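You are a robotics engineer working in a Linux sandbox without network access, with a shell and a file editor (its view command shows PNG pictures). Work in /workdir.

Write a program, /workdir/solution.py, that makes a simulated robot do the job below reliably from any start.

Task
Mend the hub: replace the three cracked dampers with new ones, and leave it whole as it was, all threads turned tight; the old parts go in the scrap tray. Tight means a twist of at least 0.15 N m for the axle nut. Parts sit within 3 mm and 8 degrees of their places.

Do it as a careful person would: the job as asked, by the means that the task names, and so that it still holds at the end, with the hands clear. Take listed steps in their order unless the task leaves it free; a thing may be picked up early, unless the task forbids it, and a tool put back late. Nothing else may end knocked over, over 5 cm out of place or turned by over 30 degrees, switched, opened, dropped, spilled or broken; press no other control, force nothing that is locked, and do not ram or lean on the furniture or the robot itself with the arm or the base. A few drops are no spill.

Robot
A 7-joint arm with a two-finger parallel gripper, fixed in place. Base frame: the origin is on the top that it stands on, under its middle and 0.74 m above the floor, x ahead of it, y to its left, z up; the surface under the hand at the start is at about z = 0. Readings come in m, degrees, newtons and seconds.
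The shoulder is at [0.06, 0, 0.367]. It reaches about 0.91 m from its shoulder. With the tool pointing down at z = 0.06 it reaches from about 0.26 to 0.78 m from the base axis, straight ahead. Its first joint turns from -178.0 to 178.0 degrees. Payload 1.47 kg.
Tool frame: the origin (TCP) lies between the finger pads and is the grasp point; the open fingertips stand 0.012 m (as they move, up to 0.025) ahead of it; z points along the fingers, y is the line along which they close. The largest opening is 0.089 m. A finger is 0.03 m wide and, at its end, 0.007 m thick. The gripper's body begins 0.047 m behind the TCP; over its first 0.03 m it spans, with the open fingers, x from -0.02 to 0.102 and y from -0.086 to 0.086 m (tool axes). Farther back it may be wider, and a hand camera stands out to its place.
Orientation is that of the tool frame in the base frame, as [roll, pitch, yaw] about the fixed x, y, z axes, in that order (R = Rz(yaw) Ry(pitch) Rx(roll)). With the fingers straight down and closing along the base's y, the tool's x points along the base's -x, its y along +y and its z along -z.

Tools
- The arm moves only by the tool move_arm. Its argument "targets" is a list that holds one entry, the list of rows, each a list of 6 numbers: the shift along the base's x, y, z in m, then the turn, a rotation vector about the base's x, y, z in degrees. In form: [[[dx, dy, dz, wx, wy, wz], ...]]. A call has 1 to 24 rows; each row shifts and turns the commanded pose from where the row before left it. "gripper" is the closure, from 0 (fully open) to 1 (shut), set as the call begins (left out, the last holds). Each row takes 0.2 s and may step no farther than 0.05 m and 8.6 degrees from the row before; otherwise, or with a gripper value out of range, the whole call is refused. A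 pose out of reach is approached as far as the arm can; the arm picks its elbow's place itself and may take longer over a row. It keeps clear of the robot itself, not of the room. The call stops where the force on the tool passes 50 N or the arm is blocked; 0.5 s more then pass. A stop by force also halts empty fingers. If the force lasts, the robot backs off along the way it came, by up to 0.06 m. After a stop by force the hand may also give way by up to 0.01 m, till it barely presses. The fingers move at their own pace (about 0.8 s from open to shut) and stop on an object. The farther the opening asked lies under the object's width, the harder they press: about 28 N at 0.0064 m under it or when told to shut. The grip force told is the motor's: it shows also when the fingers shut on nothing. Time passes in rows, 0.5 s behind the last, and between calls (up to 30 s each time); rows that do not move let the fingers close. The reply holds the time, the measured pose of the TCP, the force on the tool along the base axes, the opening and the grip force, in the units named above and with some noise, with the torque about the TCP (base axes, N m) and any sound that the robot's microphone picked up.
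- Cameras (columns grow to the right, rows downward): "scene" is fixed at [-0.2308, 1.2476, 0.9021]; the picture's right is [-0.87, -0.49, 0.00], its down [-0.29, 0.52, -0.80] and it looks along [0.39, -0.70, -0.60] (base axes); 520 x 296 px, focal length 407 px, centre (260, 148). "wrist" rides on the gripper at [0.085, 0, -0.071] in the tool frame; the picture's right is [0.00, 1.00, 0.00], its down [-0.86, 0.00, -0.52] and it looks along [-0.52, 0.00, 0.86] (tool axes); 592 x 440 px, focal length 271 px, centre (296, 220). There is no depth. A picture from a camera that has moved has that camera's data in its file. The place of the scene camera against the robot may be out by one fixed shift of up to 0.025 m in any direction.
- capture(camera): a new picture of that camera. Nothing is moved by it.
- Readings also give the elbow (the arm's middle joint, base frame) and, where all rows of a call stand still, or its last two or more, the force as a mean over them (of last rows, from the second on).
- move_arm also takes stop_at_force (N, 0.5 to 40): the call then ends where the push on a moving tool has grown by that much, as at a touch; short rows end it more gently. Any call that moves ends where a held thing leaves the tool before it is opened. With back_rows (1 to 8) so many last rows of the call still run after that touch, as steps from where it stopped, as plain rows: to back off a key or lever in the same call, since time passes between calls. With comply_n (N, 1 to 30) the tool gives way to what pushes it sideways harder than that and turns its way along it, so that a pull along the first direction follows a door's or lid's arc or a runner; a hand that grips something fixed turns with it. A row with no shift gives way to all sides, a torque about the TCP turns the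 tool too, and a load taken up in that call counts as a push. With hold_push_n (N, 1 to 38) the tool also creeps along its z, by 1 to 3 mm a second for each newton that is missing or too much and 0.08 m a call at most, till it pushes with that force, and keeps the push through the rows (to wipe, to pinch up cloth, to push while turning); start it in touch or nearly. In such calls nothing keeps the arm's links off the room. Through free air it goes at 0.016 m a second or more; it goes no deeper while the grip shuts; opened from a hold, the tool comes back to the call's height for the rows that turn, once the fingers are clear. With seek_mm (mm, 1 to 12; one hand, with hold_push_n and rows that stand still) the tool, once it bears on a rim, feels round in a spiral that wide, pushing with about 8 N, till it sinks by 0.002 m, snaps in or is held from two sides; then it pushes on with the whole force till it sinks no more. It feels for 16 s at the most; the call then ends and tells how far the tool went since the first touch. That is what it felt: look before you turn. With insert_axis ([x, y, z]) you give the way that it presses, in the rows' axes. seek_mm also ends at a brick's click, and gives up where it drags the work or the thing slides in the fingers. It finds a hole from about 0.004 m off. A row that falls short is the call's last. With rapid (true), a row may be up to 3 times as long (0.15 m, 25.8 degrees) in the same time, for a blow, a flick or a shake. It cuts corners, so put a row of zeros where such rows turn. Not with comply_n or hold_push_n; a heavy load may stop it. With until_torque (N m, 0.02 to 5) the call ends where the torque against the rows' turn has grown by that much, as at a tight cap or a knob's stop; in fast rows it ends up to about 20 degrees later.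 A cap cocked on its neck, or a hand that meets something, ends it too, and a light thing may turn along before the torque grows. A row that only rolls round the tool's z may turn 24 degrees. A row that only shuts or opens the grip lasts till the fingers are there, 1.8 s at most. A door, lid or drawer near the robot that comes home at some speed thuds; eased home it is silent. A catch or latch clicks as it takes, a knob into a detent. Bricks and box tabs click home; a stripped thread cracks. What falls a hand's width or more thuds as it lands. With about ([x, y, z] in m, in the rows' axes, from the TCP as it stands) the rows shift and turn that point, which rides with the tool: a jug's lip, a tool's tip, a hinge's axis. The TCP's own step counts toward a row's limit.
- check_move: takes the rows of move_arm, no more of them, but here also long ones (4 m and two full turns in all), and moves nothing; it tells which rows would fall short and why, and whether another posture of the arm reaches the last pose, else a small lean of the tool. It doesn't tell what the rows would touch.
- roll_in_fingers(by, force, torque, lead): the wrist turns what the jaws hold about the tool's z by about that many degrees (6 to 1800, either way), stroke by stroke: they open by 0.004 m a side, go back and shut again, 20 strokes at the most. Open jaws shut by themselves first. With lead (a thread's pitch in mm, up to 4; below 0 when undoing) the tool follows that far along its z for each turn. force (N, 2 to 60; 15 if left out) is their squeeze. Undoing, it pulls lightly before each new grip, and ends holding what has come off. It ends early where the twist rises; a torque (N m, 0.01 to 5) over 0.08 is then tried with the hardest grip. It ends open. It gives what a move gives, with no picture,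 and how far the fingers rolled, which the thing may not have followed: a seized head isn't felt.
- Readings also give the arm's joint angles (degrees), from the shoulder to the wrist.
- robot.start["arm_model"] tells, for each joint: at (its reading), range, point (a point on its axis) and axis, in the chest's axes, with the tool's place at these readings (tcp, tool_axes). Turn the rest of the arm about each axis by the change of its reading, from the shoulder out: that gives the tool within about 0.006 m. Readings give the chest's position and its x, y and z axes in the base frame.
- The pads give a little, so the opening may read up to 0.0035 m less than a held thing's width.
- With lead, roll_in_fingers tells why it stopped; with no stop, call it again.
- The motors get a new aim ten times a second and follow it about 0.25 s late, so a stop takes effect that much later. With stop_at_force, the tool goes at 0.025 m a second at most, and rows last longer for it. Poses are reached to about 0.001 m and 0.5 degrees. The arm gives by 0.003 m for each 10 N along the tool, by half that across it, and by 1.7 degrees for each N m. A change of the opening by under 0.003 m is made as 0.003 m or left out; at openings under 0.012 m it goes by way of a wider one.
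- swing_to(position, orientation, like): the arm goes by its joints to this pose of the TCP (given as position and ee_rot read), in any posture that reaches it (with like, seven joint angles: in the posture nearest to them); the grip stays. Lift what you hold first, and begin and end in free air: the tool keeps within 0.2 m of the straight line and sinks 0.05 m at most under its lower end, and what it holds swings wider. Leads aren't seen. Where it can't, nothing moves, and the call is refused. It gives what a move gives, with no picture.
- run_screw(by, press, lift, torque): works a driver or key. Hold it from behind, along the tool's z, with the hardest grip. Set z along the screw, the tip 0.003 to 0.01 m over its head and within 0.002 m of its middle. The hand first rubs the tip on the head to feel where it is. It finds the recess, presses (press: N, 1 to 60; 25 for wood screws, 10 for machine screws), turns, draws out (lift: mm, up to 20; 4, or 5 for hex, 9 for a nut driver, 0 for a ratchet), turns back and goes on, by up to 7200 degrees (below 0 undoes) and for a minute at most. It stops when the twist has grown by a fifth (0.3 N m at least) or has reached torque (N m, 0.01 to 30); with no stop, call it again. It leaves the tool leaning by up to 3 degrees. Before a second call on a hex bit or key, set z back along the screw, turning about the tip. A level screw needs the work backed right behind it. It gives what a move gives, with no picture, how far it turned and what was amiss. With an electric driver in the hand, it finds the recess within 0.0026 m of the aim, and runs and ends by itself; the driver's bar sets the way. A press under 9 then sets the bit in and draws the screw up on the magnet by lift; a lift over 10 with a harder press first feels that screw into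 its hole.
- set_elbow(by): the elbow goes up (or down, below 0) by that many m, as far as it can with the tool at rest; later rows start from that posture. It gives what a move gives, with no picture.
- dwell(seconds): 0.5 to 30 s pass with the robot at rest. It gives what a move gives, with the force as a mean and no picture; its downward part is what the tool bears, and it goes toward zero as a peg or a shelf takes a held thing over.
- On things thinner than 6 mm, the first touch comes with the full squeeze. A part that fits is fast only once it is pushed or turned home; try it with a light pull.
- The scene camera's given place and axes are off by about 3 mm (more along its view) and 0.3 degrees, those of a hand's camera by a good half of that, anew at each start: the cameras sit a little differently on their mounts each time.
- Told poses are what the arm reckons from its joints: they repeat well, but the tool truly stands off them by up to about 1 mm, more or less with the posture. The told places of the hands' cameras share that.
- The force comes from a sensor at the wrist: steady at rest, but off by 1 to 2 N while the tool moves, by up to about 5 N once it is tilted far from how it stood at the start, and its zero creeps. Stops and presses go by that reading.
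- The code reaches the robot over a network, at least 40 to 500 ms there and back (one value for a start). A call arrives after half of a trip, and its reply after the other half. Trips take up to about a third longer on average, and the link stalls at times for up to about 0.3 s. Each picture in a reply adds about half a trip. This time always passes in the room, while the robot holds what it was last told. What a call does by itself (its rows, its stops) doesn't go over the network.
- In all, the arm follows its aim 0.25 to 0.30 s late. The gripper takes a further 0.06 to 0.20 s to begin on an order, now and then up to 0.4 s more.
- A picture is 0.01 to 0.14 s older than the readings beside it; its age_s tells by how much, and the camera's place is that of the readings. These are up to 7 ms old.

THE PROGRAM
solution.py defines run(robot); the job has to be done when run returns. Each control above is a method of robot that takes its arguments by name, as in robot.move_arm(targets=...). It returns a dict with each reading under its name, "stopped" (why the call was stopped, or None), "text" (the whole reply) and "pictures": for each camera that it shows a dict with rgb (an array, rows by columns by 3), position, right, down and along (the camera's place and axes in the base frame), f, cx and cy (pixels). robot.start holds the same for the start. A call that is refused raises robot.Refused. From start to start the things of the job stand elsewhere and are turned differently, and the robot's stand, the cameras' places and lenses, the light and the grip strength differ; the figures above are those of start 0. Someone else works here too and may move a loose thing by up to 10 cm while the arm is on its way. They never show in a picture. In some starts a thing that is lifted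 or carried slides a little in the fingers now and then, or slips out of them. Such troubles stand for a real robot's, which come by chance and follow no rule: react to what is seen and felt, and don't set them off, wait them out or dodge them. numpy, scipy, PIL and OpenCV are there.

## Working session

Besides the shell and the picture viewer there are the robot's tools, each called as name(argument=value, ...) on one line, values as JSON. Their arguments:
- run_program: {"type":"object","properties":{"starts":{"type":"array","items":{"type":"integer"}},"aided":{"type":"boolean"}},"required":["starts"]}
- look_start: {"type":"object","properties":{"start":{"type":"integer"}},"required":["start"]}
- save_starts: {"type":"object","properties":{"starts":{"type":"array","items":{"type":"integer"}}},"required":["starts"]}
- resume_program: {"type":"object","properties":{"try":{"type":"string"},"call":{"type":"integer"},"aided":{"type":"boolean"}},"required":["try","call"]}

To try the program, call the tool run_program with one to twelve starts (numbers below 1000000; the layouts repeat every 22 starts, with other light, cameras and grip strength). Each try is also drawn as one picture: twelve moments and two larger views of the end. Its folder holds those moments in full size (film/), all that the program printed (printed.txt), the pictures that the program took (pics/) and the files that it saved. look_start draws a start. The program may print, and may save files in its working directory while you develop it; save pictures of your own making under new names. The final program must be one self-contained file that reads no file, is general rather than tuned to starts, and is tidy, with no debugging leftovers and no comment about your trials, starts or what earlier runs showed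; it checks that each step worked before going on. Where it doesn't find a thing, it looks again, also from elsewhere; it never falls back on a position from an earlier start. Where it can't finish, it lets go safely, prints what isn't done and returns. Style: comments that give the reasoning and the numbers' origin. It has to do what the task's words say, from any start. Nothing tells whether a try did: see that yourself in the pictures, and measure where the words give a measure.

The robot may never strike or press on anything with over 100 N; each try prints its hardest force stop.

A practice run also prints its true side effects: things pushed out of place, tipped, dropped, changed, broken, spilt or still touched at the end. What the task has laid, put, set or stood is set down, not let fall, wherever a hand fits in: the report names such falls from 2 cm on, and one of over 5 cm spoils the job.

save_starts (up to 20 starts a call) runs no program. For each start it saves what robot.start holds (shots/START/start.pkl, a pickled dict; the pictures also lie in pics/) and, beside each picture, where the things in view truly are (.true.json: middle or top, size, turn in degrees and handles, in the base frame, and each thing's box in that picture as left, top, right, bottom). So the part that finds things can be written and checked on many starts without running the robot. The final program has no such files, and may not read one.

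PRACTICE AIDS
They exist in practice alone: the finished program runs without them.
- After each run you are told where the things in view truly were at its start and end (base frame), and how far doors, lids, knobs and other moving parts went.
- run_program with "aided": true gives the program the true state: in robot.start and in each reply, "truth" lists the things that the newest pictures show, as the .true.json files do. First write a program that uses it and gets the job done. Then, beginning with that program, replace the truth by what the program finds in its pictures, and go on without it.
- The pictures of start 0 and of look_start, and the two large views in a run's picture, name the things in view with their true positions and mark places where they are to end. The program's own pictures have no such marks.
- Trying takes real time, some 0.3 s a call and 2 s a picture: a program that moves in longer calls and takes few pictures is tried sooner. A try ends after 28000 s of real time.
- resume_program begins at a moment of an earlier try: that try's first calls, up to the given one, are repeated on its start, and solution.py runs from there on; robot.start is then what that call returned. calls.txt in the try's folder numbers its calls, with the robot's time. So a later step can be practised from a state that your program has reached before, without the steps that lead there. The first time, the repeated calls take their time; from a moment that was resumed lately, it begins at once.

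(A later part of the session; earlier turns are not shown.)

View /workdir/tmp/a.png

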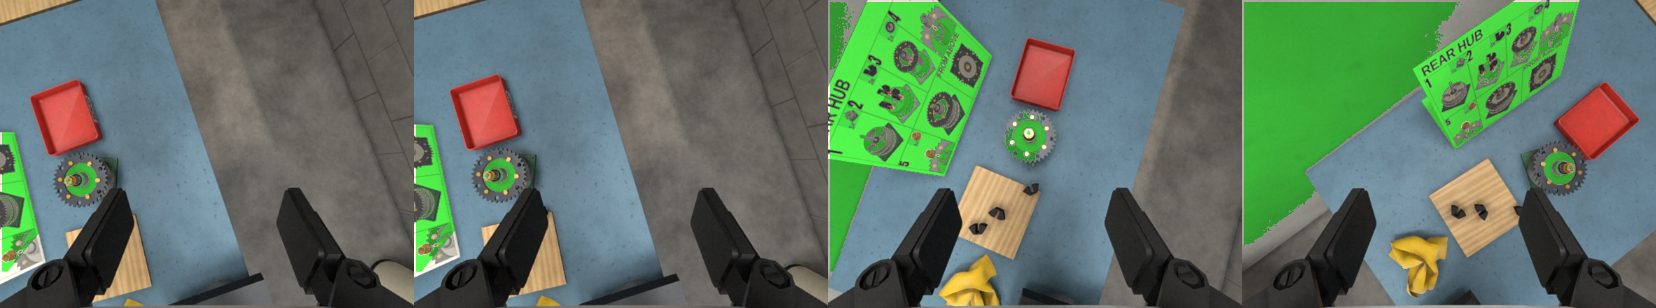

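```bash
cd /workdir && wc -l src/*.py dev.py && cat src/10_vision.py src/20_fit.py
```

```text
   257 src/10_vision.py
    51 src/20_fit.py
   368 src/30_things.py
   171 src/40_room.py
   187 src/50_arm.py
   483 src/60_worker.py
   413 src/70_job.py
   163 dev.py
  2093 total
import contextlib
import copy
import functools
import time

import cv2
import numpy as np
from scipy.spatial.transform import Rotation

UP = np.array([0.0, 0.0, 1.0])


def unit(vectors):
    return np.asarray(vectors) / np.linalg.norm(vectors, axis=-1, keepdims=True)


def turn(axis, degrees):
    """The matrix of a turn about an axis."""
    return cv2.Rodrigues(unit(axis) * np.radians(degrees))[0]


def rotation_vector(matrix):
    """Axis times angle (degrees) of a turn."""
    return Rotation.from_matrix(matrix).as_rotvec(degrees=True)


def level(degrees):
    """The level unit vector with this heading."""
    return np.array([np.cos(np.radians(degrees)), np.sin(np.radians(degrees)), 0.0])


def heading_of(vector):
    return np.degrees(np.arctan2(vector[1], vector[0]))


def angle_between(a, b):
    return np.degrees(np.arccos(np.clip(unit(a) @ unit(b), -1, 1)))


def swing_between(a, b):
    """The least turn that takes direction a to b."""
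    axis = np.cross(a, b)
    return turn(axis if np.linalg.norm(axis) > 1e-9 else [1, 0, 0], angle_between(a, b))


def wrap(degrees, period=360.0):
    return (degrees + period / 2) % period - period / 2


def ticks(half, step):
    """Steps both ways from 0, up to `half`."""
    count = int(half / step + 1e-6)
    return step * np.arange(-count, count + 1)


def square(centre, half, step):
    """A level grid of points round a centre."""
    return centre + np.array([(x, y, 0) for x in ticks(half, step) for y in ticks(half, step)])


class Pose:
    """A frame: its origin p and its axes, the columns of R."""

    def __init__(self, p=(0, 0, 0), R=np.eye(3)):
        self.p, self.R = np.array(p, float), np.array(R, float)

    @staticmethod
    def upright(p, yaw):
        return Pose(p, turn(UP, yaw))

    def __matmul__(self, other):
        if isinstance(other, Pose):
            return Pose(self.p + self.R @ other.p, self.R @ other.R)
        return np.asarray(other) @ self.R.T + self.p

    def inverse(self):
        return Pose(-self.R.T @ self.p, self.R.T)

    def shifted(self, shift):
        return Pose(self.p + shift, self.R)

    def nudged(self, step):
        """Moved by a shift (m) and a rotation vector (radians) about its own origin."""
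        return Pose(self.p + step[:3], cv2.Rodrigues(np.asarray(step[3:], float))[0] @ self.R)

    @property
    def yaw(self):
        return heading_of(self.R[:, 0])

    @property
    def tilt(self):
        return angle_between(self.R[:, 2], UP)


def ring(radius, corners=32, at=(0, 0), phase=0.0):
    """A regular polygon, anticlockwise."""
    angles = np.radians(phase) + np.arange(corners) * 2 * np.pi / corners
    return np.asarray(at) + radius * np.c_[np.cos(angles), np.sin(angles)]


class Shape:
    """A solid made of upright prisms, with points along its edges to be looked for in pictures.

    A prism is (outline, bottom, top, edges); one that tapers has two outlines. An anticlockwise
    outline adds matter, a clockwise one cuts a hole. `edges` names those that show: t(op),
    b(ottom), s(ides), and the l(ower) or u(pper) rim of a taper where it joins an upright wall.
    `colour` is given where the whole solid has one that can be told from the rest.
    Of a `matt` solid only the edges on its outline show.
    """

    CELL = 0.00025

    def __init__(self, prisms, colour=None, spacing=0.0015, matt=False):
        self.colour, self.solids = colour, []
        self.radius = max(np.abs(outline).max() for outline, *_ in prisms) + 0.001
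        # For the test of sight the solid is a grid of columns, each with a bottom and a top.
        n = int(2 * self.radius / self.CELL) + 1
        self.bottoms, self.tops = np.full((n, n), 1.0), np.full((n, n), -1.0)
        rows = []
        for outline, z0, z1, edges in prisms:
            outlines = outline if np.ndim(outline) == 3 else (outline, outline)
            low, high = (np.c_[o, np.full(len(o), z)] for o, z in zip(outlines, (z0, z1)))
            rows += self._edge_rows(low, high, edges, spacing)
            cells = [np.round((o + self.radius) / self.CELL * 16).astype(np.int32) for o in outlines]
            mask = np.minimum(*[cv2.fillPoly(np.zeros((n, n), np.uint8), [c], 1, shift=4) for c in cells])
            if cv2.contourArea(cells[0], True) > 0:
                self.solids.append((low, high))
                mask = cv2.erode(mask, np.ones((3, 3))) > 0
                self.bottoms[mask] = np.minimum(self.bottoms[mask], z0)
                self.tops[mask] = np.maximum(self.tops[mask], z1)
            else:
                mask = cv2.dilate(mask, np.ones((3, 3))) > 0
                self.tops[mask] = np.minimum(self.tops[mask], z0)
        self.corners = np.vstack([rim for solid in self.solids for rim in solid])
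        self.points, self.tangents, self.faces_a, self.faces_b = (np.array(column) for column in zip(*rows))
        self.faint = matt | ((self.faces_a * self.faces_b).sum(1) > 0.95)

    @staticmethod
    def _edge_rows(low, high, edges, spacing):
        """For points along the edges: place, direction, and the normals of the two faces that meet there."""
        sides = np.roll(low, -1, 0) - low
        walls, faces = unit(np.cross(sides, UP)), unit(np.cross(sides, high - low))
        for i in range(len(low)):
            for name, a, b, other in (('t', high[i - 1], high[i], UP), ('b', low[i - 1], low[i], -UP),
                                      ('u', high[i - 1], high[i], walls[i - 1]), ('l', low[i - 1], low[i], walls[i - 1]),
                                      ('s', low[i], high[i], faces[i])):
                if name in edges:
                    n = max(1, int(np.linalg.norm(b - a) / spacing))
                    yield from ((a + (b - a) * (k + 0.5) / n, unit(b - a), faces[i - 1], other) for k in range(n))

    def hides(self, points, eye):
        """Whether the solid lies between each point and the eye (all in its own frame)."""
        march = points[:, None] + unit(eye - points)[:, None] * np.arange(0.001, 2.5 * self.radius, 0.001)[:, None]
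        cells = np.clip(np.round((march[..., :2] + self.radius) / self.CELL).astype(int), 0, len(self.tops) - 1)
        column = cells[..., 1], cells[..., 0]
        return ((march[..., 2] > self.bottoms[column] + 1e-4) & (march[..., 2] < self.tops[column] - 1e-4)).any(1)

    def edges_seen(self, eye):
        """Indices of the edge points that show from the eye, and which of them are on the outline."""
        rays = eye - self.points
        a, b = (rays * self.faces_a).sum(1) > 0, (rays * self.faces_b).sum(1) > 0
        index = np.flatnonzero(np.where(self.faint, a != b, a | b))
        index = index[~self.hides(self.points[index], eye)]
        return index, (a != b)[index]


# The wrist camera in the tool's frame, as told (x right, y down, z along).
CAMERA = Pose([0.085, 0, -0.071], turn([0, 1, 0], -31.15) @ turn(UP, 90))


BENCH_COLOUR = np.array([105, 132, 147], np.float32)  # in plain light


def hsv(image):
    return cv2.split(cv2.cvtColor(image / 255, cv2.COLOR_RGB2HSV))


def in_plain_light(image):
    """The bench fills much of every picture, so it tells how strong the light is and what cast it has."""
    hue, sat, val = hsv(image)
    blue = (hue > 172) & (hue < 220) & (sat > 0.1) & (sat < 0.5) & (val > 0.15)
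    if blue.sum() < 2000:
        return image
    # In cold light white things are bluish too, but paler than the bench.
    bench = np.percentile(image[blue & (sat > 0.7 * np.percentile(sat[blue], 85))], 60, axis=0)
    plain = (image * BENCH_COLOUR / bench).astype(np.float32)
    # A channel that is burnt out is taken to be as bright as any, so that white stays white.
    return np.where(image > 250, plain.max(2, keepdims=True), plain)


class View:
    """A picture of the wrist camera. `mount` is how the camera truly sits against its told pose."""

    def __init__(self, picture, mount=Pose()):
        self.rgb = np.ascontiguousarray(picture['rgb'])
        self.told = Pose(picture['position'], np.array([picture[k] for k in ('right', 'down', 'along')]).T)
        self.camera, self.tool = self.told @ mount, self.told @ CAMERA.inverse()
        self.f = picture['f']
        # Pixel indices count from the middle of the first pixel, the camera's data from its edge.
        self.centre = np.array([picture['cx'], picture['cy']]) - 0.5
        self.usable = np.ones(self.rgb.shape[:2], np.uint8)
        self.usable[:3] = self.usable[-3:] = self.usable[:, :3] = self.usable[:, -3:] = 0
        self.smoothed = cv2.GaussianBlur(self.rgb.astype(np.float32), (0, 0), 0.6)
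        self.plain = in_plain_light(self.smoothed)

    def project(self, points):
        local = (np.asarray(points) - self.camera.p) @ self.camera.R
        return self.centre + self.f * local[..., :2] / np.maximum(local[..., 2:], 1e-3)

    def at_height(self, pixels, z):
        """Where the rays through these pixels meet the height z."""
        flat = (np.asarray(pixels, float) - self.centre) / self.f
        rays = np.concatenate([flat, np.ones_like(flat[..., :1])], -1) @ self.camera.R.T
        return self.camera.p + rays * (z - self.camera.p[2]) / np.minimum(rays[..., 2:], -1e-3)

    @staticmethod
    def sample(image, pixels):
        """The image at these pixels, 0 outside it."""
        flat = np.clip(pixels, -9, 9999).reshape(-1, 2).astype(np.float32)
        width = 1024
        padded = np.zeros((-(-max(len(flat), 1) // width) * width, 2), np.float32)
        padded[:len(flat)] = flat
        values = cv2.remap(image, padded.reshape(-1, width, 2), None, cv2.INTER_LINEAR)
        return values.reshape(-1, *image.shape[2:])[:len(flat)].reshape(pixels.shape[:-1] + image.shape[2:])

    def edge_points(self, shape, pose):
        """The shape's visible edge points (own frame), their normals in the picture, and which are on its outline."""
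        index, outline = shape.edges_seen(pose.inverse() @ self.camera.p)
        points = shape.points[index]
        pixels = self.project(pose @ points)
        along = self.project(pose @ (points + 1e-4 * shape.tangents[index])) - pixels
        length = np.linalg.norm(along, axis=1)
        # An edge seen end on has no direction worth following.
        keep = (self.sample(self.usable, pixels) > 0) & (length > 0.25 * np.percentile(np.r_[length, 0], 90))
        return points[keep], along[keep, ::-1] * [1, -1] / length[keep, None], outline[keep]

    def find_edges(self, shape, pose, reach):
        """Look across each visible edge of the shape, up to `reach` pixels, for a step in colour.

        Gives what edge_points gives, with the steps' offsets and their sharpness (0 to 1) put in.
        """
        points, normals, outline = self.edge_points(shape, pose)
        pixels, along = self.project(pose @ points), normals[:, ::-1] * [-1, 1]
        steps = np.arange(-reach - 1, reach + 1.01, 0.5)
        lines = pixels[:, None] + normals[:, None] * steps[:, None]
        colours = sum(self.sample(self.smoothed, lines + k * along[:, None]) for k in (-1, 0, 1)) / 3
        # Contrast is taken against the brightness at hand, so that steps between dark faces count too.
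        slope = np.linalg.norm(colours[:, 2:] - colours[:, :-2], axis=2)
        gain = 1 / (20 + np.linalg.norm(colours[:, 1:-1], axis=2))
        peaks = (slope[:, 1:-1] >= slope[:, :-2]) & (slope[:, 1:-1] > slope[:, 2:])
        contrast = (slope * gain)[:, 1:-1]
        sharp = peaks * contrast ** 2 / (contrast ** 2 + 0.08 ** 2)
        best = np.argmax(sharp * np.exp(-0.5 * (steps[2:-2] / reach) ** 2), axis=1)
        row = np.arange(len(best))
        a, b, c = (slope[row, best + k] for k in range(3))
        offsets = steps[2:-2][best] + 0.25 * np.clip((a - c) / np.minimum(a - 2 * b + c, -1e-6), -1, 1)
        return points, normals, offsets, sharp[row, best], outline


def fit(shape, pose, views, slack, reaches=(6, 4, 3, 2, 2, 1.5), axes=np.eye(3), mount_slack=None):
    """Move the shape till its edges lie on those in the views.

    `slack` is how far the pose may be out, as standard deviations along and about the `axes` (m,
    degrees; 0 holds it fast). With `mount_slack` the camera's seat on its mount is fitted too.
    Gives the pose, the share of edge points that were found within a pixel, and the seat.
    """
    scale = np.r_[slack, np.zeros(6) if mount_slack is None else mount_slack] * np.tile([1] * 3 + [np.pi / 180] * 3, 2)
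    free = np.flatnonzero(scale)
    x = np.zeros(12)

    def placed(x):
        if mount_slack is not None:
            for view in views:
                view.camera = view.told @ Pose().nudged((x * scale)[6:])
        return pose.nudged(((x * scale)[:6].reshape(2, 3) @ axes.T).ravel())

    def across(x, found):
        now = placed(x)
        return np.concatenate([(v.project(now @ f[0]) * f[1]).sum(1) for v, f in zip(views, found)])

    for reach in reaches:
        now = placed(x)
        found = [view.find_edges(shape, now, reach) for view in views]
        base = across(x, found)
        if len(base) < 12:
            break
        offsets, sharp = (np.concatenate([f[k] for f in found]) for k in (2, 3))
        slopes = np.stack([(across(x + 1e-3 * np.eye(12)[k], found) - base) / 1e-3 for k in free], 1)
        # Neighbouring edge points err alike: a view counts as 30 readings, each good to 0.3 pixels.
        worth = 30 * len(views) / len(base) / 0.3 ** 2
        step = np.zeros(len(free))
        for width in (reach, reach / 2, reach / 3, reach / 3):
            weights = worth * sharp / (1 + ((offsets - slopes @ step) / width) ** 2) ** 2
            step = np.linalg.solve(slopes.T @ (slopes * weights[:, None]) + np.eye(len(free)),
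                                   slopes.T @ (weights * offsets) - x[free])
        x[free] += step
    now = placed(x)
    return now, match(shape, now, views), Pose().nudged((x * scale)[6:])


def match(shape, pose, views):
    """How well the views bear the pose out, 0 to 1. Outlines count thrice: inner edges may be faint."""
    scores = []
    for view in views:
        _, _, offsets, sharp, outline = view.find_edges(shape, pose, 2)
        if len(offsets) >= 12:
            scores.append(np.average(sharp * np.exp(-0.5 * (offsets / 0.8) ** 2), weights=1 + 2 * outline))
    return float(np.mean(scores)) if scores else 0.0
```

```bash
cd /workdir && cat src/30_things.py src/40_room.py
```

```text
# ---------------------------------------------------------------------------------------------
# The things. Sizes are in m, measured in close pictures. A part's origin is under its middle.

POCKET_RADIUS, POCKET_FLOOR, HUB_TOP, DAMPER_TOP = 0.0367, 0.046, 0.060, 0.070
SPROCKET_SEAT, SPACER_SEAT, NUT_SEAT, AXLE_TOP = 0.056, 0.098, 0.114, 0.131
BOLT_RADIUS, BOLT_TOP = 0.052, 0.0297
BOARD_TOP, TRAY_FLOOR, TRAY_RIM = 0.009, 0.004, 0.035

# A damper is two lobes, bevelled round both faces, and a web that joins them at the back. Its x
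# runs out of the mouth of the slot between them, which in the hub is away from the axle.
LOBE = np.array([(-0.0140, -0.0051), (-0.0140, -0.0125), (0.0075, -0.0271), (0.0130, -0.0161), (0.0140, -0.0051)])
LOBE_FACE = np.array([(-0.0128, -0.0062), (-0.0128, -0.0118), (0.0070, -0.0252), (0.0117, -0.0157), (0.0127, -0.0062)])
WEB = np.array([(-0.0136, -0.005), (-0.0097, -0.005), (-0.0097, 0.005), (-0.0136, 0.005)])
POCKET = np.array([(-0.0148, 0.0129), (0.0078, 0.0282), (0.0138, 0.0163), (0.0151, 0),
                   (0.0138, -0.0163), (0.0078, -0.0282), (-0.0148, -0.0129)])
NUT_PRISMS = [(ring(0.0125, 24), 0, 0.002, 'b'), (ring(0.011, 6), 0.002, 0.013, 'ts')]
SPACER_PRISMS = [(ring(0.0108, 28), 0, 0.016, 'tbs'), (ring(0.0071, 24)[::-1], 0, 0.016, 'tb')]
# The sprocket's origin is under its lugs. Plate, holes in it, bolt heads, boss, the bearing's seal.
SPROCKET_PRISMS = ([(ring(0.070), 0.019, 0.0238, ''), (ring(0.046, 48)[::-1], 0.019, 0.024, 'tb')]
                   + [(ring(0.006, 12, 0.062 * level(a)[:2])[::-1], 0.019, 0.024, 'tb') for a in range(30, 360, 60)]
                   + [(ring(0.006, 6, BOLT_RADIUS * level(a)[:2], a), 0.024, BOLT_TOP, 't') for a in range(0, 360, 60)]
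                   + [(ring(0.020), 0, 0.041, ''), (ring(0.017), 0.041, 0.042, 't')])
AXLE_PRISM = (ring(0.006, 16), HUB_TOP, AXLE_TOP, '')

# The hub's origin is on the bench under the axle, its x toward a pocket. Open, it shows flange, body and bearing.
POCKETS = [Pose.upright(POCKET_RADIUS * level(yaw) + POCKET_FLOOR * UP, yaw) for yaw in (0, 120, 240)]
OPEN_HUB = Shape([(ring(0.065, 48), 0.040, 0.044, 't'), (ring(0.058, 48), 0.044, HUB_TOP, 't'),
                  (ring(0.016), 0.044, HUB_TOP, 't'), AXLE_PRISM]
                 + [((pocket @ np.c_[POCKET, np.zeros(len(POCKET))])[:, :2], POCKET_FLOOR, HUB_TOP, 't') for pocket in POCKETS],
                 spacing=0.002)
CLOSED_HUB = Shape([(outline, z0 + SPROCKET_SEAT, z1 + SPROCKET_SEAT, edges) for outline, z0, z1, edges in SPROCKET_PRISMS]
                   + [(ring(0.012), SPACER_SEAT, 0.127, ''), AXLE_PRISM], spacing=0.002)


def block(low, high, rounding=0.0, R=np.eye(3)):
    """An obstacle: a box between two corners (in the axes R), with its upright edges rounded."""
    return Pose(R @ np.add(low, high) / 2, R), np.subtract(high, low) / 2, rounding


def post(radius, bottom, top, at=(0, 0, 0)):
    return block(np.add(at, (-radius, -radius, bottom)), np.add(at, (radius, radius, top)), radius)


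class Kind:
    """What a part looks like, how it can lie and how the jaws can take it.

    shape, fitted_shape, held_shape: what shows of it when it lies loose, in its place, and in the jaws.
    colour, areas: the patches (m^2) that give it away from afar. `sure`: the least rating that it gets close by.
    period: the turn about z after which it is the same; `two_sided` if also when turned over.
    downs: the directions (own frame) that can point down at rest, each with how often the part
        must be set down and taken anew from there till it is upright.
    holds: for each pair of faces or edges that can be pinched, their middle, the closing
        direction, the width, and two vectors from the middle to the sides of the patch touched.
    headings, tips: the grasps that can seat it take the first hold from straight above, with the
        tool's x at one of these headings and the fingertips this high over the part's bottom.
    """

    def __init__(self, name, shape, fitted_shape, blocks, colour, areas, sure, period, two_sided, downs, holds,
                 headings, tips, held_shape=None):
        self.name, self.shape, self.fitted_shape, self.blocks = name, shape, fitted_shape, blocks
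        self.colour, self.areas, self.sure, self.period, self.two_sided = colour, areas, sure, period, two_sided
        self.holds, self.headings, self.tips, self.width = holds, headings, tips, holds[0][2]
        self.held_shape = held_shape or shape
        self.low, self.high = shape.corners.min(0), shape.corners.max(0)
        self.middle = (self.low + self.high) / 2
        # All parts are their own mirror images in y.
        self.rests = [(turn(UP, yaw) @ (unit(down) * [1, y, z]), regrips)
                      for z in ((1, -1) if two_sided else (1,)) for down, regrips in downs
                      for y in (1, -1) for yaw in range(0, 360, period)]

    def bottom(self, pose):
        return (pose @ self.shape.corners)[:, 2].min()

    def turned_over(self, pose):
        return pose @ Pose(2 * self.middle * UP, np.diag([1, -1, -1]))

    def laid(self, R, place, floor):
        """The pose with these axes that has the middle over `place` and the lowest point on the floor."""
        middle = R @ self.middle
        return Pose([place[0] - middle[0], place[1] - middle[1], floor - self.bottom(Pose(R=R))], R)

    def attitudes(self, place):
        """All ways to stand or lean with the middle at a place, in steps of 15 degrees."""
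        return [Pose(place, turn(level(side), tilt) @ turn(UP, yaw)) @ Pose(-self.middle)
                for tilt in range(0, 91 if self.two_sided else 181, 15)
                for side in np.linspace(0, 360, max(1, round(24 * np.sin(np.radians(tilt)))), endpoint=False)
                for yaw in range(0, self.period, 15)]

    def nearest_rest(self, R):
        """Let go with these axes: the turn by which it falls over, and the regrips that it then needs."""
        down, regrips = self.rests[np.argmin(np.round([down @ R[2] for down, _ in self.rests], 6))]
        return swing_between(R @ down, -UP), regrips


def damper_shape(colour, sunk=0.0, squeeze=1.0):
    """What shows of a damper that is `sunk` so deep in a pocket, or squeezed to this share of its width."""
    prisms = [(WEB, sunk, 0.0237, 't' if sunk else 'tb')]
    for side in (1, -1):
        lobe, face = (outline[::side] * [1, side * squeeze] for outline in (LOBE, LOBE_FACE))
        prisms += [(lobe, sunk or 0.0017, 0.0219, 's'), ((lobe, face), 0.0219, 0.0237, 'lt')]
        prisms += [] if sunk else [((face, lobe), 0, 0.0017, 'bu')]
    return Shape(prisms, colour, matt=True)


def damper_kind(name, colour, sure):
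    # It lies flat, on its mouth, on its back or on a flank; the jaws take its tips, mouth and back, or its faces.
    # In a pocket its upper 0.01 stands out, and the fingertips stay 0.0017 over the hub.
    return Kind(name, damper_shape(colour), damper_shape(colour, sunk=HUB_TOP - POCKET_FLOOR),
                [block((-0.014, -0.027, 0), (0.014, 0.027, 0.024), 0.008)],
                colour, areas=(4e-4, 6e-3), sure=sure, period=360, two_sided=True,
                downs=[(-UP, 0), ((1, 0, 0), 1), ((-1, 0, 0), 1), ((-0.557, 0.830, 0), 2)],
                holds=[((0.0075, 0, 0.012), (0, 1, 0), 0.053, (0.012 * UP, 0 * UP)),
                       ((0, 0, 0.012), (1, 0, 0), 0.0275, (0.012 * UP, (0, 0.008, 0))),
                       ((0, 0, 0.012), (0, 0, 1), 0.024, ((0.011, 0, 0), (0, 0.015, 0)))],
                headings=[0, 180], tips=0.0157, held_shape=damper_shape(colour, squeeze=0.97))


NEW_DAMPER, OLD_DAMPER = damper_kind('new damper', 'black', 0.45), damper_kind('cracked damper', 'brown', 0.33)
NUT = Kind('axle nut', Shape(NUT_PRISMS + [(ring(0.0064, 24)[::-1], 0, 0.013, 'tb')], 'gold'), Shape(NUT_PRISMS, 'gold'),
           [post(0.0125, 0, 0.013)], 'gold', areas=(8e-5, 1.2e-3), sure=0.25, period=60, two_sided=False,
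           downs=[(-UP, 0), ((0, 0.99, 0.26), 1), (UP, 2)],
           holds=[((0, 0, 0.0075), level(a), 0.019, (0.0055 * UP, 0.005 * level(a + 90))) for a in (90, 30, 150)]
           + [((0, 0, 0.006), level(a), 0.024, (0.006 * UP, 0 * UP)) for a in (0, 60, 120)],
           headings=range(0, 360, 60), tips=0.0045)
SPACER = Kind('spacer', Shape(SPACER_PRISMS, 'grey'), Shape(SPACER_PRISMS[:1] + [(ring(0.006, 16), 0.016, 0.033, '')]),
              [post(0.011, 0, 0.016)], 'grey', areas=(8e-5, 1.2e-3), sure=0.3, period=15, two_sided=True,
              downs=[(-UP, 0), ((1, 0, 0), 1)],
              holds=[((0, 0, 0.008), level(a), 0.022, (0.008 * UP, 0 * UP)) for a in range(90, 270, 15)]
              + [((0, 0, 0.008), UP, 0.016, (0.009 * level(0), 0.009 * level(90)))],
              headings=range(0, 360, 15), tips=0.003, held_shape=Shape(SPACER_PRISMS))
SPROCKET = Kind('sprocket', *[Shape(SPROCKET_PRISMS, spacing=0.002)] * 2,
                [post(0.075, 0, 0.024), post(0.021, 0, 0.042)]
                + [post(0.006, 0.024, BOLT_TOP, BOLT_RADIUS * level(a)) for a in range(0, 360, 60)],
                'warm', areas=(2e-5, 3e-4), sure=0.45, period=120, two_sided=False, downs=[(-UP, 0)],
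                holds=[((0, 0, 0.034), (0, 1, 0), 0.0415, (0.006 * UP, 0 * UP))], headings=range(0, 360, 15), tips=0.028)


# ---------------------------------------------------------------------------------------------
# The hand, as boxes in the tool's frame.

def fingertip(opening):
    """How far the fingertips stand ahead of the TCP: they swing forward on links as they close."""
    return float(np.interp(opening, [0, 0.018, 0.036, 0.053, 0.071, 0.089], [0.0243, 0.025, 0.0242, 0.0223, 0.0183, 0.0122]))


def box_corners(low, high):
    return np.array([(x, y, z) for x in (low[0], high[0]) for y in (low[1], high[1]) for z in (low[2], high[2])])


def finger_boxes(opening):
    """Pad, knuckle and links of both fingers, each as two opposite corners."""
    gap, tip = opening / 2, fingertip(opening)
    parts = [(0.015, gap, gap + 0.010, tip - 0.030, tip), (0.016, gap + 0.002, gap + 0.022, tip - 0.060, tip - 0.030),
             (0.020, gap - 0.002, max(gap + 0.042, 0.06), -0.085, tip - 0.052)]
    return [((-x, side * y0, z0), (x, side * y1, z1)) for x, y0, y1, z0, z1 in parts for side in (-1, 1)]


def blank_out(view, points, margin):
    """Mark as unusable what a convex thing with these corners covers, and `margin` pixels round it."""
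    hull = cv2.convexHull(np.clip(view.project(points), -3000, 3000).round().astype(np.int32))
    cv2.fillConvexPoly(view.usable, hull, 0)
    cv2.polylines(view.usable, [hull], True, 0, 2 * margin + 1)


def blank_out_hand(view, opening, margin):
    for low, high in finger_boxes(opening):
        blank_out(view, view.tool @ box_corners(low, high), margin)
    view.usable[-45:] = 0  # the gripper's body


# ---------------------------------------------------------------------------------------------
# Finding things.

def colour_mask(view, name):
    """The usable pixels of a colour. The bands are wide, for shade and shine."""
    hue, sat, val = hsv(view.plain)
    # Where the picture is overexposed, colours fade toward cyan, yellow and white: a bolt is then a white speck.
    burnt = view.smoothed.max(2) > 247
    pale = burnt & (sat < 0.3)
    specks = cv2.morphologyEx((view.smoothed[..., 0] > 240).astype(np.uint8), cv2.MORPH_TOPHAT,
                              cv2.getStructuringElement(cv2.MORPH_ELLIPSE, (11, 11))) > 0
    masks = {
        'blue': lambda: (hue > 172) & (hue < 220) & (sat > np.where(burnt, 0.09, 0.17)) & (val > 0.2),
        'red': lambda: ((hue < 14) | (hue > 345)) & (sat > 0.35) & (val > 0.25),
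        'wood': lambda: (hue > 20) & np.where(pale, (hue < 66) & (sat > 0.02), (hue < 46) & (sat > 0.2) & (sat < 0.62) & (val > 0.42)),
        'white': lambda: np.where(burnt, sat < 0.04, (sat < 0.14) & (val > 0.58)),
        'gold': lambda: (hue > 33) & (hue < 70) & (val > 0.12) & (sat > np.interp(hue, [38, 46], [0.58, 0.2])) & ~pale,
        'warm': lambda: (view.plain[..., :2].min(2) - view.plain[..., 2] > 18) | specks,
        'black': lambda: (val < 0.25) & ((sat < 0.3) | (val < 0.15)),
        'brown': lambda: (hue > 12) & (hue < 38) & (sat > 0.3) & (val > 0.12) & (val < 0.62),
        'grey': lambda: (sat < 0.16) & (val > 0.25),
    }
    return masks[name]() & (view.usable > 0)


def blobs(view, colour, height, areas):
    """Patches of a colour whose area (m^2, seen face on at this height) is within bounds.

    Gives each one's place at that height and the share of bench, board or tray round it, which
    tells a loose part from a drawing on the leaflet.
    """
    ground = colour_mask(view, 'blue') | colour_mask(view, 'wood') | colour_mask(view, 'red')
    count, labels, stats, centres = cv2.connectedComponentsWithStats(colour_mask(view, colour).astype(np.uint8))
    found = []
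    for i in np.flatnonzero(stats[1:, 4] >= 4) + 1:
        place = view.at_height(centres[i], height)
        ray = place - view.camera.p
        depth = ray @ view.camera.R[:, 2]
        area = stats[i, 4] * (depth / view.f) ** 2 * depth / np.linalg.norm(ray)
        if areas[0] < area < areas[1] and depth < 1.2:
            x, y, w, h = stats[i, :4]
            window = np.s_[max(y - 8, 0):y + h + 8, max(x - 8, 0):x + w + 8]
            patch = (labels[window] == i).astype(np.uint8)
            band = cv2.dilate(patch, np.ones((13, 13))) > cv2.dilate(patch, np.ones((5, 5)))
            found.append((place, ground[window][band].mean()))
    return found


def find_bolt_circle(view, height):
    """Poses of the sprocket (yaw to within 60 degrees) that put its bolts on gold spots, best first."""
    spots = np.array([place for place, _ in blobs(view, SPROCKET.colour, height + BOLT_TOP - 0.001, SPROCKET.areas)])
    found = []
    for a in spots:
        for b in spots:
            if abs(np.linalg.norm(b - a) - BOLT_RADIUS) < 0.007:
                centre = a + turn(UP, 60) @ (b - a)
                bolts = centre + np.array([turn(UP, k) @ (a - centre) for k in range(0, 360, 60)])
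                gaps = np.linalg.norm(bolts[:, None] - spots, axis=2)
                hit = gaps.min(1) < 0.007
                if hit.sum() >= 4:
                    seen = spots[gaps.argmin(1)[hit]]
                    centre = centre + (seen - bolts[hit]).mean(0)
                    yaw = np.degrees(np.angle(np.sum(((seen - centre) @ [1, 1j, 0]) ** 6))) / 6
                    found.append((hit.sum(), Pose.upright([centre[0], centre[1], height], yaw)))
    return [pose for _, pose in sorted(found, key=lambda f: -f[0])]


def rectangle(half_x, half_y, z, n=5):
    """Points round a level rectangle."""
    corners = np.array([(-half_x, -half_y, z), (half_x, -half_y, z), (half_x, half_y, z), (-half_x, half_y, z)])
    return np.vstack([np.linspace(a, b, n, endpoint=False) for a, b in zip(corners, np.roll(corners, -1, 0))])


def locate(views, colour, inside, outside, period, near, within):
    """Find a big thing of one colour by trying all places and yaws, coarsely at first.
< truncated lines 248-259 >
...ew.project(points)) for view, image in zip(views, maps))
        return (seen[..., channel] / np.maximum(seen[..., 2], 1)).mean(1)

    def best(places, yaws):
        table = np.array([shares(inside, 0, places, yaw) + shares(outside, 1, places, yaw) for yaw in yaws])
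        i, j = np.unravel_index(table.argmax(), table.shape)
        return table[i, j], places[j], yaws[i]

    starts = sorted((best(square(near, within, 0.025), [yaw]) for yaw in np.arange(0, period, 10)), key=lambda s: -s[0])
    results = []
    for score, place, yaw in starts[:4]:
        for step in (0.012, 0.006, 0.003, 0.0015):
            score, place, yaw = best(square(place, 3 * step, step), yaw + np.arange(-2, 3) * step * 300)
        results.append((score, place, yaw))
    _, place, yaw = max(results, key=lambda s: s[0])
    return Pose.upright(place, yaw), shares(inside, 0, place[None], yaw)[0]


def find_tray(views, near, within):
    return locate(views, 'red', np.vstack([rectangle(0.094, 0.074, TRAY_RIM), rectangle(0.05, 0.04, TRAY_FLOOR, 2)]),
                  rectangle(0.108, 0.088, TRAY_RIM), 180, near, within)


def find_board(views, near, within):
    return locate(views, 'wood', np.vstack([rectangle(0.104, 0.104, BOARD_TOP), rectangle(0.05, 0.05, BOARD_TOP, 2)]),
                  rectangle(0.117, 0.117, BOARD_TOP), 90, near, within)


# The leaflet is a sheet 0.42 wide and 0.305 long that leans back by 30 degrees. Its origin is
# the middle of its lower edge, with y pointing back.
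LEAFLET_SLOPE = np.array([0, 0.5, 0.866])


def find_leaflet(views, near, within):
    def on_sheet(across, up):
        return [np.array([x, 0, 0]) + s * LEAFLET_SLOPE for x in across for s in up]

    inside = on_sheet(np.linspace(-0.2, 0.2, 9), [0.008, 0.295]) + on_sheet([-0.203, 0.203], np.linspace(0.03, 0.25, 6))
    outside = [(x, -0.008, 0) for x in np.linspace(-0.2, 0.2, 9)] + on_sheet([-0.222, 0.222], [0.0, 0.02, 0.04])
    return locate(views, 'white', np.array(inside), np.array(outside), 360, near, within)


def silhouette(view, shape, pose):
    mask = np.zeros(view.usable.shape, np.uint8)
    for solid in shape.solids:
        low, high = (np.round(view.project(pose @ rim) * 16).astype(np.int32) for rim in solid)
        for face in [high, *np.stack([low, np.roll(low, -1, 0), np.roll(high, -1, 0), high], 1)]:
            cv2.fillPoly(mask, [face], 1, shift=4)
    return mask


def overlap(shape, pose, views):
    """How well the part's colour fills its silhouette and stays within it, 0 to 1."""
    shares = []
    for view in views:
        body = silhouette(view, shape, pose) & view.usable
        colour = colour_mask(view, shape.colour)
        if body.any():
            core, wide = (op(body, np.ones((3, 3))) > 0 for op in (cv2.erode, cv2.dilate))
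            spill = colour & ~wide & (cv2.dilate(body, np.ones((15, 15))) > 0)
            if shape.colour == 'grey':
                # Bare steel mirrors what is round it, and may lie on steel: it is enough if a quarter is grey.
                shares.append(min(1, 4 * (colour & core).sum() / (core.sum() + 1)) ** 2)
            else:
                shares.append((colour & core).sum() / (core.sum() + spill.sum() + 1))
    return float(np.mean(shares)) if shares else 0.0


def rate(shape, pose, views):
    """How sure it is that the shape lies so, 0 to 1."""
    return match(shape, pose, views) * (np.sqrt(overlap(shape, pose, views)) if shape.colour else 1)


def edge_maps(view, blur):
    """For twelve directions in the picture, how much of an edge across each lies within `blur` pixels."""
    dx, dy = (cv2.Sobel(view.smoothed, cv2.CV_32F, *order) / 8 for order in ((1, 0), (0, 1)))
    gain = view.usable / (20 + np.linalg.norm(view.smoothed, axis=2))
    for angle in np.arange(12) * np.pi / 12:
        along, across = (np.linalg.norm(dx * np.cos(a) + dy * np.sin(a), axis=2) * gain for a in (angle, angle + np.pi / 2))
        contrast = np.maximum(along - 1.5 * across, 0)
        sharp = contrast ** 2 / (contrast ** 2 + 0.05 ** 2)
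        yield cv2.GaussianBlur(cv2.dilate(sharp, np.ones((2 * blur,) * 2)), (0, 0), blur)


def best_fit(shape, poses, views, within, slack, axes=np.eye(3), rise=0.0, blur=1):
    """The best fit, and its rating, from any of these poses shifted by up to `within` aside and `rise` up or down.

    Each pose is first shifted to where its edges lie best on like edges in the views; the best 20 are then fitted.
    """
    middle = np.mean([pose @ shape.corners.mean(0) for pose in poses], axis=0)
    shifts = np.vstack([square(z * UP, within, 0.001 * blur) for z in ticks(rise, 0.001 * blur)])
    scorers = []
    for view in views:
        offsets = np.round(view.project(middle + shifts) - view.project(middle)).astype(int)
        reach = min(np.abs(offsets).max(), 150)
        scorers.append((view, [np.pad(edges, reach) for edges in edge_maps(view, blur)], 2 * reach + 1,
                        np.clip(offsets, -reach, reach).T + reach))
    ranked = []
    for pose in poses:
        scores = 0
        for view, maps, size, (columns, rows) in scorers:
            points, normals, outline = (column[::blur] for column in view.edge_points(shape, pose))
            bins = np.round(np.arctan2(normals[:, 1], normals[:, 0]) * 12 / np.pi).astype(int) % 12
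            weights, total = (1 + 2 * outline).tolist(), np.zeros((size, size), np.float32)
            for (u, v), k, weight in zip(view.project(pose @ points).round().astype(int).tolist(), bins, weights):
                total += weight * maps[k][v:v + size, u:u + size]
            scores = scores + total[rows, columns] / (sum(weights) + 20 / blur)
        ranked.append((scores.max(), pose.shifted(shifts[scores.argmax()])))
    fitted = [fit(shape, pose, views, slack, axes=axes)[0] for _, pose in sorted(ranked, key=lambda r: -r[0])[:20]]
    return max(((pose, rate(shape, pose, views)) for pose in fitted), key=lambda r: r[1])


# ---------------------------------------------------------------------------------------------
# The room, as far as the arm has to keep clear of it.

SHOULDER = np.array([0.06, 0.0, 0.0])
# The robot's own plate, which overhangs the bench, its column, and the mast behind it.
STAND_BLOCKS = [block((-0.145, -0.125, 0), (0.145, 0.23, 0.102)), block((-0.02, -0.08, 0), (0.14, 0.08, 0.42), 0.08),
                block((-0.14, 0.15, 0), (-0.08, 0.21, 1.2), 0.03)]
HUB_BLOCKS = [post(0.08, 0, 0.008), post(0.066, 0, 0.05), post(0.058, 0, 0.06), post(0.006, 0, AXLE_TOP)]
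BOARD_BLOCKS = [block((-0.112, -0.112, 0), (0.112, 0.112, BOARD_TOP))]
TRAY_BLOCKS = ([block((-0.1, -0.08, 0), (0.1, 0.08, TRAY_FLOOR))]
               + [block((x, -0.081, 0), (x + 0.006, 0.081, TRAY_RIM)) for x in (-0.101, 0.095)]
               + [block((-0.101, y, 0), (0.101, y + 0.006, TRAY_RIM)) for y in (-0.081, 0.075)])
LEAFLET_BLOCKS = [block((-0.22, -0.008, 0), (0.22, 0.04, 0.315), R=turn([1, 0, 0], -30)),
                  block((-0.22, 0.12, 0), (0.22, 0.21, 0.265))]
CLOTH_TOP = 0.055


def azimuth(point):
    return heading_of(point - SHOULDER)


def span(points, point):
    """The level distance."""
    return np.linalg.norm((np.asarray(points) - point)[..., :2], axis=-1)


class Thing:
    """Something that takes up room. While it is not `known`, its pose only says where to look first."""

    def __init__(self, blocks, pose, known=True):
        self.blocks, self.pose, self.known = blocks, pose, known

    def gaps(self, points):
        """The distance from each point to it, below 0 inside."""
        local, gaps = self.pose.inverse() @ points, np.inf
        for frame, half, rounding in self.blocks:
            x, y, z = (np.abs((local - frame.p) @ frame.R) - half + [rounding, rounding, 0]).T
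            across = np.hypot(np.maximum(x, 0), np.maximum(y, 0)) + np.minimum(np.maximum(x, y), 0) - rounding
            gaps = np.minimum(gaps, np.hypot(np.maximum(across, 0), np.maximum(z, 0)) + np.minimum(np.maximum(across, z), 0))
        return gaps


class Part(Thing):
    """A thing that is handled. `fitted` tells that it sits in the hub or on its axle."""

    def __init__(self, kind):
        super().__init__(kind.blocks, Pose(), known=False)
        self.kind, self.fitted = kind, False
        self.goal = None  # the pose that it is to be seated in, if its yaw there is not free
        self.fallen = False  # it got where it is by slipping out of the jaws
        self.doubts = []  # where it seemed to be since it was last in hand, but could not be made out or taken

    @property
    def middle(self):
        return self.pose @ self.kind.middle

    @property
    def may_stay(self):
        """What has fallen into its place may lie badly: it is set down anew, unless it cannot be got at."""
        return not self.fallen or len(self.doubts) > 3

    def doubt(self):
        """Have the part looked for anew."""
        self.known = self.fitted = False
        self.doubts.append(self.middle)

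    def doubts_at(self, place):
        return sum(span(place, other) < 0.005 for other in self.doubts)


class Room:
    """The things found so far, and maps of the bench in square cells."""

    CELL, CORNER = 0.005, -0.95

    def __init__(self):
        self.stand, self.leaflet = Thing(STAND_BLOCKS, Pose()), Thing(LEAFLET_BLOCKS, Pose(), False)
        self.things = [self.stand, self.leaflet]
        lines = np.arange(self.CORNER, 1.0, self.CELL)
        self.cells = np.dstack([*np.meshgrid(lines, lines), np.zeros((len(lines),) * 2)])
        self.bare = np.zeros(self.cells.shape[:2], bool)
        self.to_cloth = self.to_edge = np.ones(self.bare.shape)

    def add(self, thing):
        self.things.append(thing)
        return thing

    def parts(self):
        """The parts whose places are known."""
        return [thing for thing in self.things if thing.known and isinstance(thing, Part)]

    def lookup(self, grid, points):
        index = np.clip(np.round((points[..., :2] - self.CORNER) / self.CELL).astype(int), 0, len(grid) - 1)
        return grid[index[..., 1], index[..., 0]]

    def depth_in(self, mask):
        """How far each cell lies inside the mask."""
        return cv2.distanceTransform(mask.astype(np.uint8), cv2.DIST_L2, 5) * self.CELL

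    def map_bench(self, views):
        """A cell is bare if any view shows blue there, and under the yellow cloth if all that see it agree."""
        def count(masks, height):
            return sum(v.sample(m.astype(np.float32), v.project(self.cells + height * UP)) > 0.5 for v, m in zip(views, masks))

        blue = (count([colour_mask(v, 'blue') for v in views], 0) > 0) | self.bare
        blue = cv2.morphologyEx(blue.astype(np.uint8), cv2.MORPH_CLOSE, np.ones((3, 3)))
        _, labels, stats, _ = cv2.connectedComponentsWithStats(blue)
        if len(stats) > 1:
            hull = cv2.convexHull(cv2.findNonZero((labels == 1 + stats[1:, 4].argmax()).astype(np.uint8)))
            self.to_edge = self.depth_in(cv2.fillConvexPoly(np.zeros_like(blue), hull, 1))
            self.bare = (blue > 0) & (self.to_edge > 0)
        yellow, seen = count([colour_mask(v, 'gold') for v in views], 0.015), count([v.usable for v in views], 0.015)
        # Patches under 0.03 m across are the nut and the bolts.
        cloth = cv2.morphologyEx(((yellow > 0) & (yellow >= seen)).astype(np.uint8), cv2.MORPH_OPEN, np.ones((6, 6)))
        self.to_cloth = self.depth_in(cloth == 0)

    def gaps(self, points, without=None):
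        """The distance from each point to the nearest thing on the bench."""
        gaps = [thing.gaps(points) for thing in self.things if thing.known and thing is not without]
        return np.min(gaps + [np.ones(len(points))], axis=0)

    def solid(self, points):
        """Which of the points are in the bench or in a thing that is big enough to bear a part."""
        big = [t for t in self.things if t.known and (not isinstance(t, Part) or t.kind is SPROCKET)]
        return np.min([points[:, 2]] + [thing.gaps(points) for thing in big], axis=0) < 1e-6

    def clearance(self, spheres, without=None, floor=0.0, cloth=True):
        """The least gap between these spheres (x, y, z, radius) and anything else."""
        points = spheres[:, :3]
        gaps = np.minimum(self.gaps(points, without), points[:, 2] - floor)
        if cloth:
            gaps = np.minimum(gaps, np.maximum(self.lookup(self.to_cloth, points), points[:, 2] - CLOTH_TOP))
        return (gaps - spheres[:, 3]).min()

    def meets_wall(self, spheres):
        """Whether any sphere stands out over the bench's edge behind the leaflet, where the wall is."""
        behind = (self.leaflet.pose.inverse() @ spheres[:, :3])[:, 1] > 0.1
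        return self.leaflet.known and (behind & (self.lookup(self.to_edge, spheres) <= spheres[:, 3])).any()

    def floor(self, place):
        """The height of what a part at this place would lie on."""
        heights = np.arange(0, 0.1, 0.0005)
        return heights[self.solid(np.array([(place[0], place[1], z) for z in heights]))].max()

    def sighted(self, eye, place, height):
        """Where a part seen toward `place` has its middle, `height` over what bears it; None off the bench."""
        ray = (place - eye) / (eye[2] - place[2])
        points = eye + ray * np.append(np.arange(0, eye[2], 0.002), eye[2])[:, None]
        hit = points[self.solid(points).argmax()]
        aloft = hit[2] > 0.03 and min(thing.gaps(hit[None])[0] for thing in (self.stand, self.leaflet)) < 0.015
        return hit - ray * height if self.lookup(self.to_edge, hit) > 0 and not aloft else None

    def free_places(self, radius, near, shunned):
        """Bare places in easy reach for a part of this radius, each with a cost, best first.

        Best is close to `near`, with room for the hand, and well off the `shunned` points and the bench's edge.
        The arc round the shoulder that leads there should miss the leaflet, or the part has to be carried high.
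        """
        places = self.cells[::3, ::3].reshape(-1, 3)
        places = places[(np.abs(span(places, SHOULDER) - 0.48) < 0.17) & self.lookup(self.bare, places)]
        gaps = [self.gaps(places + z * UP) for z in (0.003, 0.025)] + [self.lookup(self.depth_in(self.bare), places)]
        room = np.min(gaps, axis=0) - radius
        start, ends = ((points - SHOULDER) @ [1, 1j, 0] for points in (near, places))
        arcs = [start * (ends / start) ** share for share in (0.25, 0.5, 0.75, 1)]
        passing = np.min([self.leaflet.gaps(SHOULDER + np.c_[z.real, z.imag, 0 * z.real] + 0.1 * UP) for z in arcs], axis=0)
        costs = (span(places, near) + 4 * np.maximum(0.045 - room, 0) + 3 * np.maximum(0.13 - passing, 0)
                 + 3 * np.maximum(0.14 - self.lookup(self.to_edge, places), 0)
                 + sum(2 * np.maximum(0.145 + radius - span(places, point), 0) for point in shunned))
        return [(costs[i], places[i]) for i in np.argsort(costs) if room[i] > 0.012]
```

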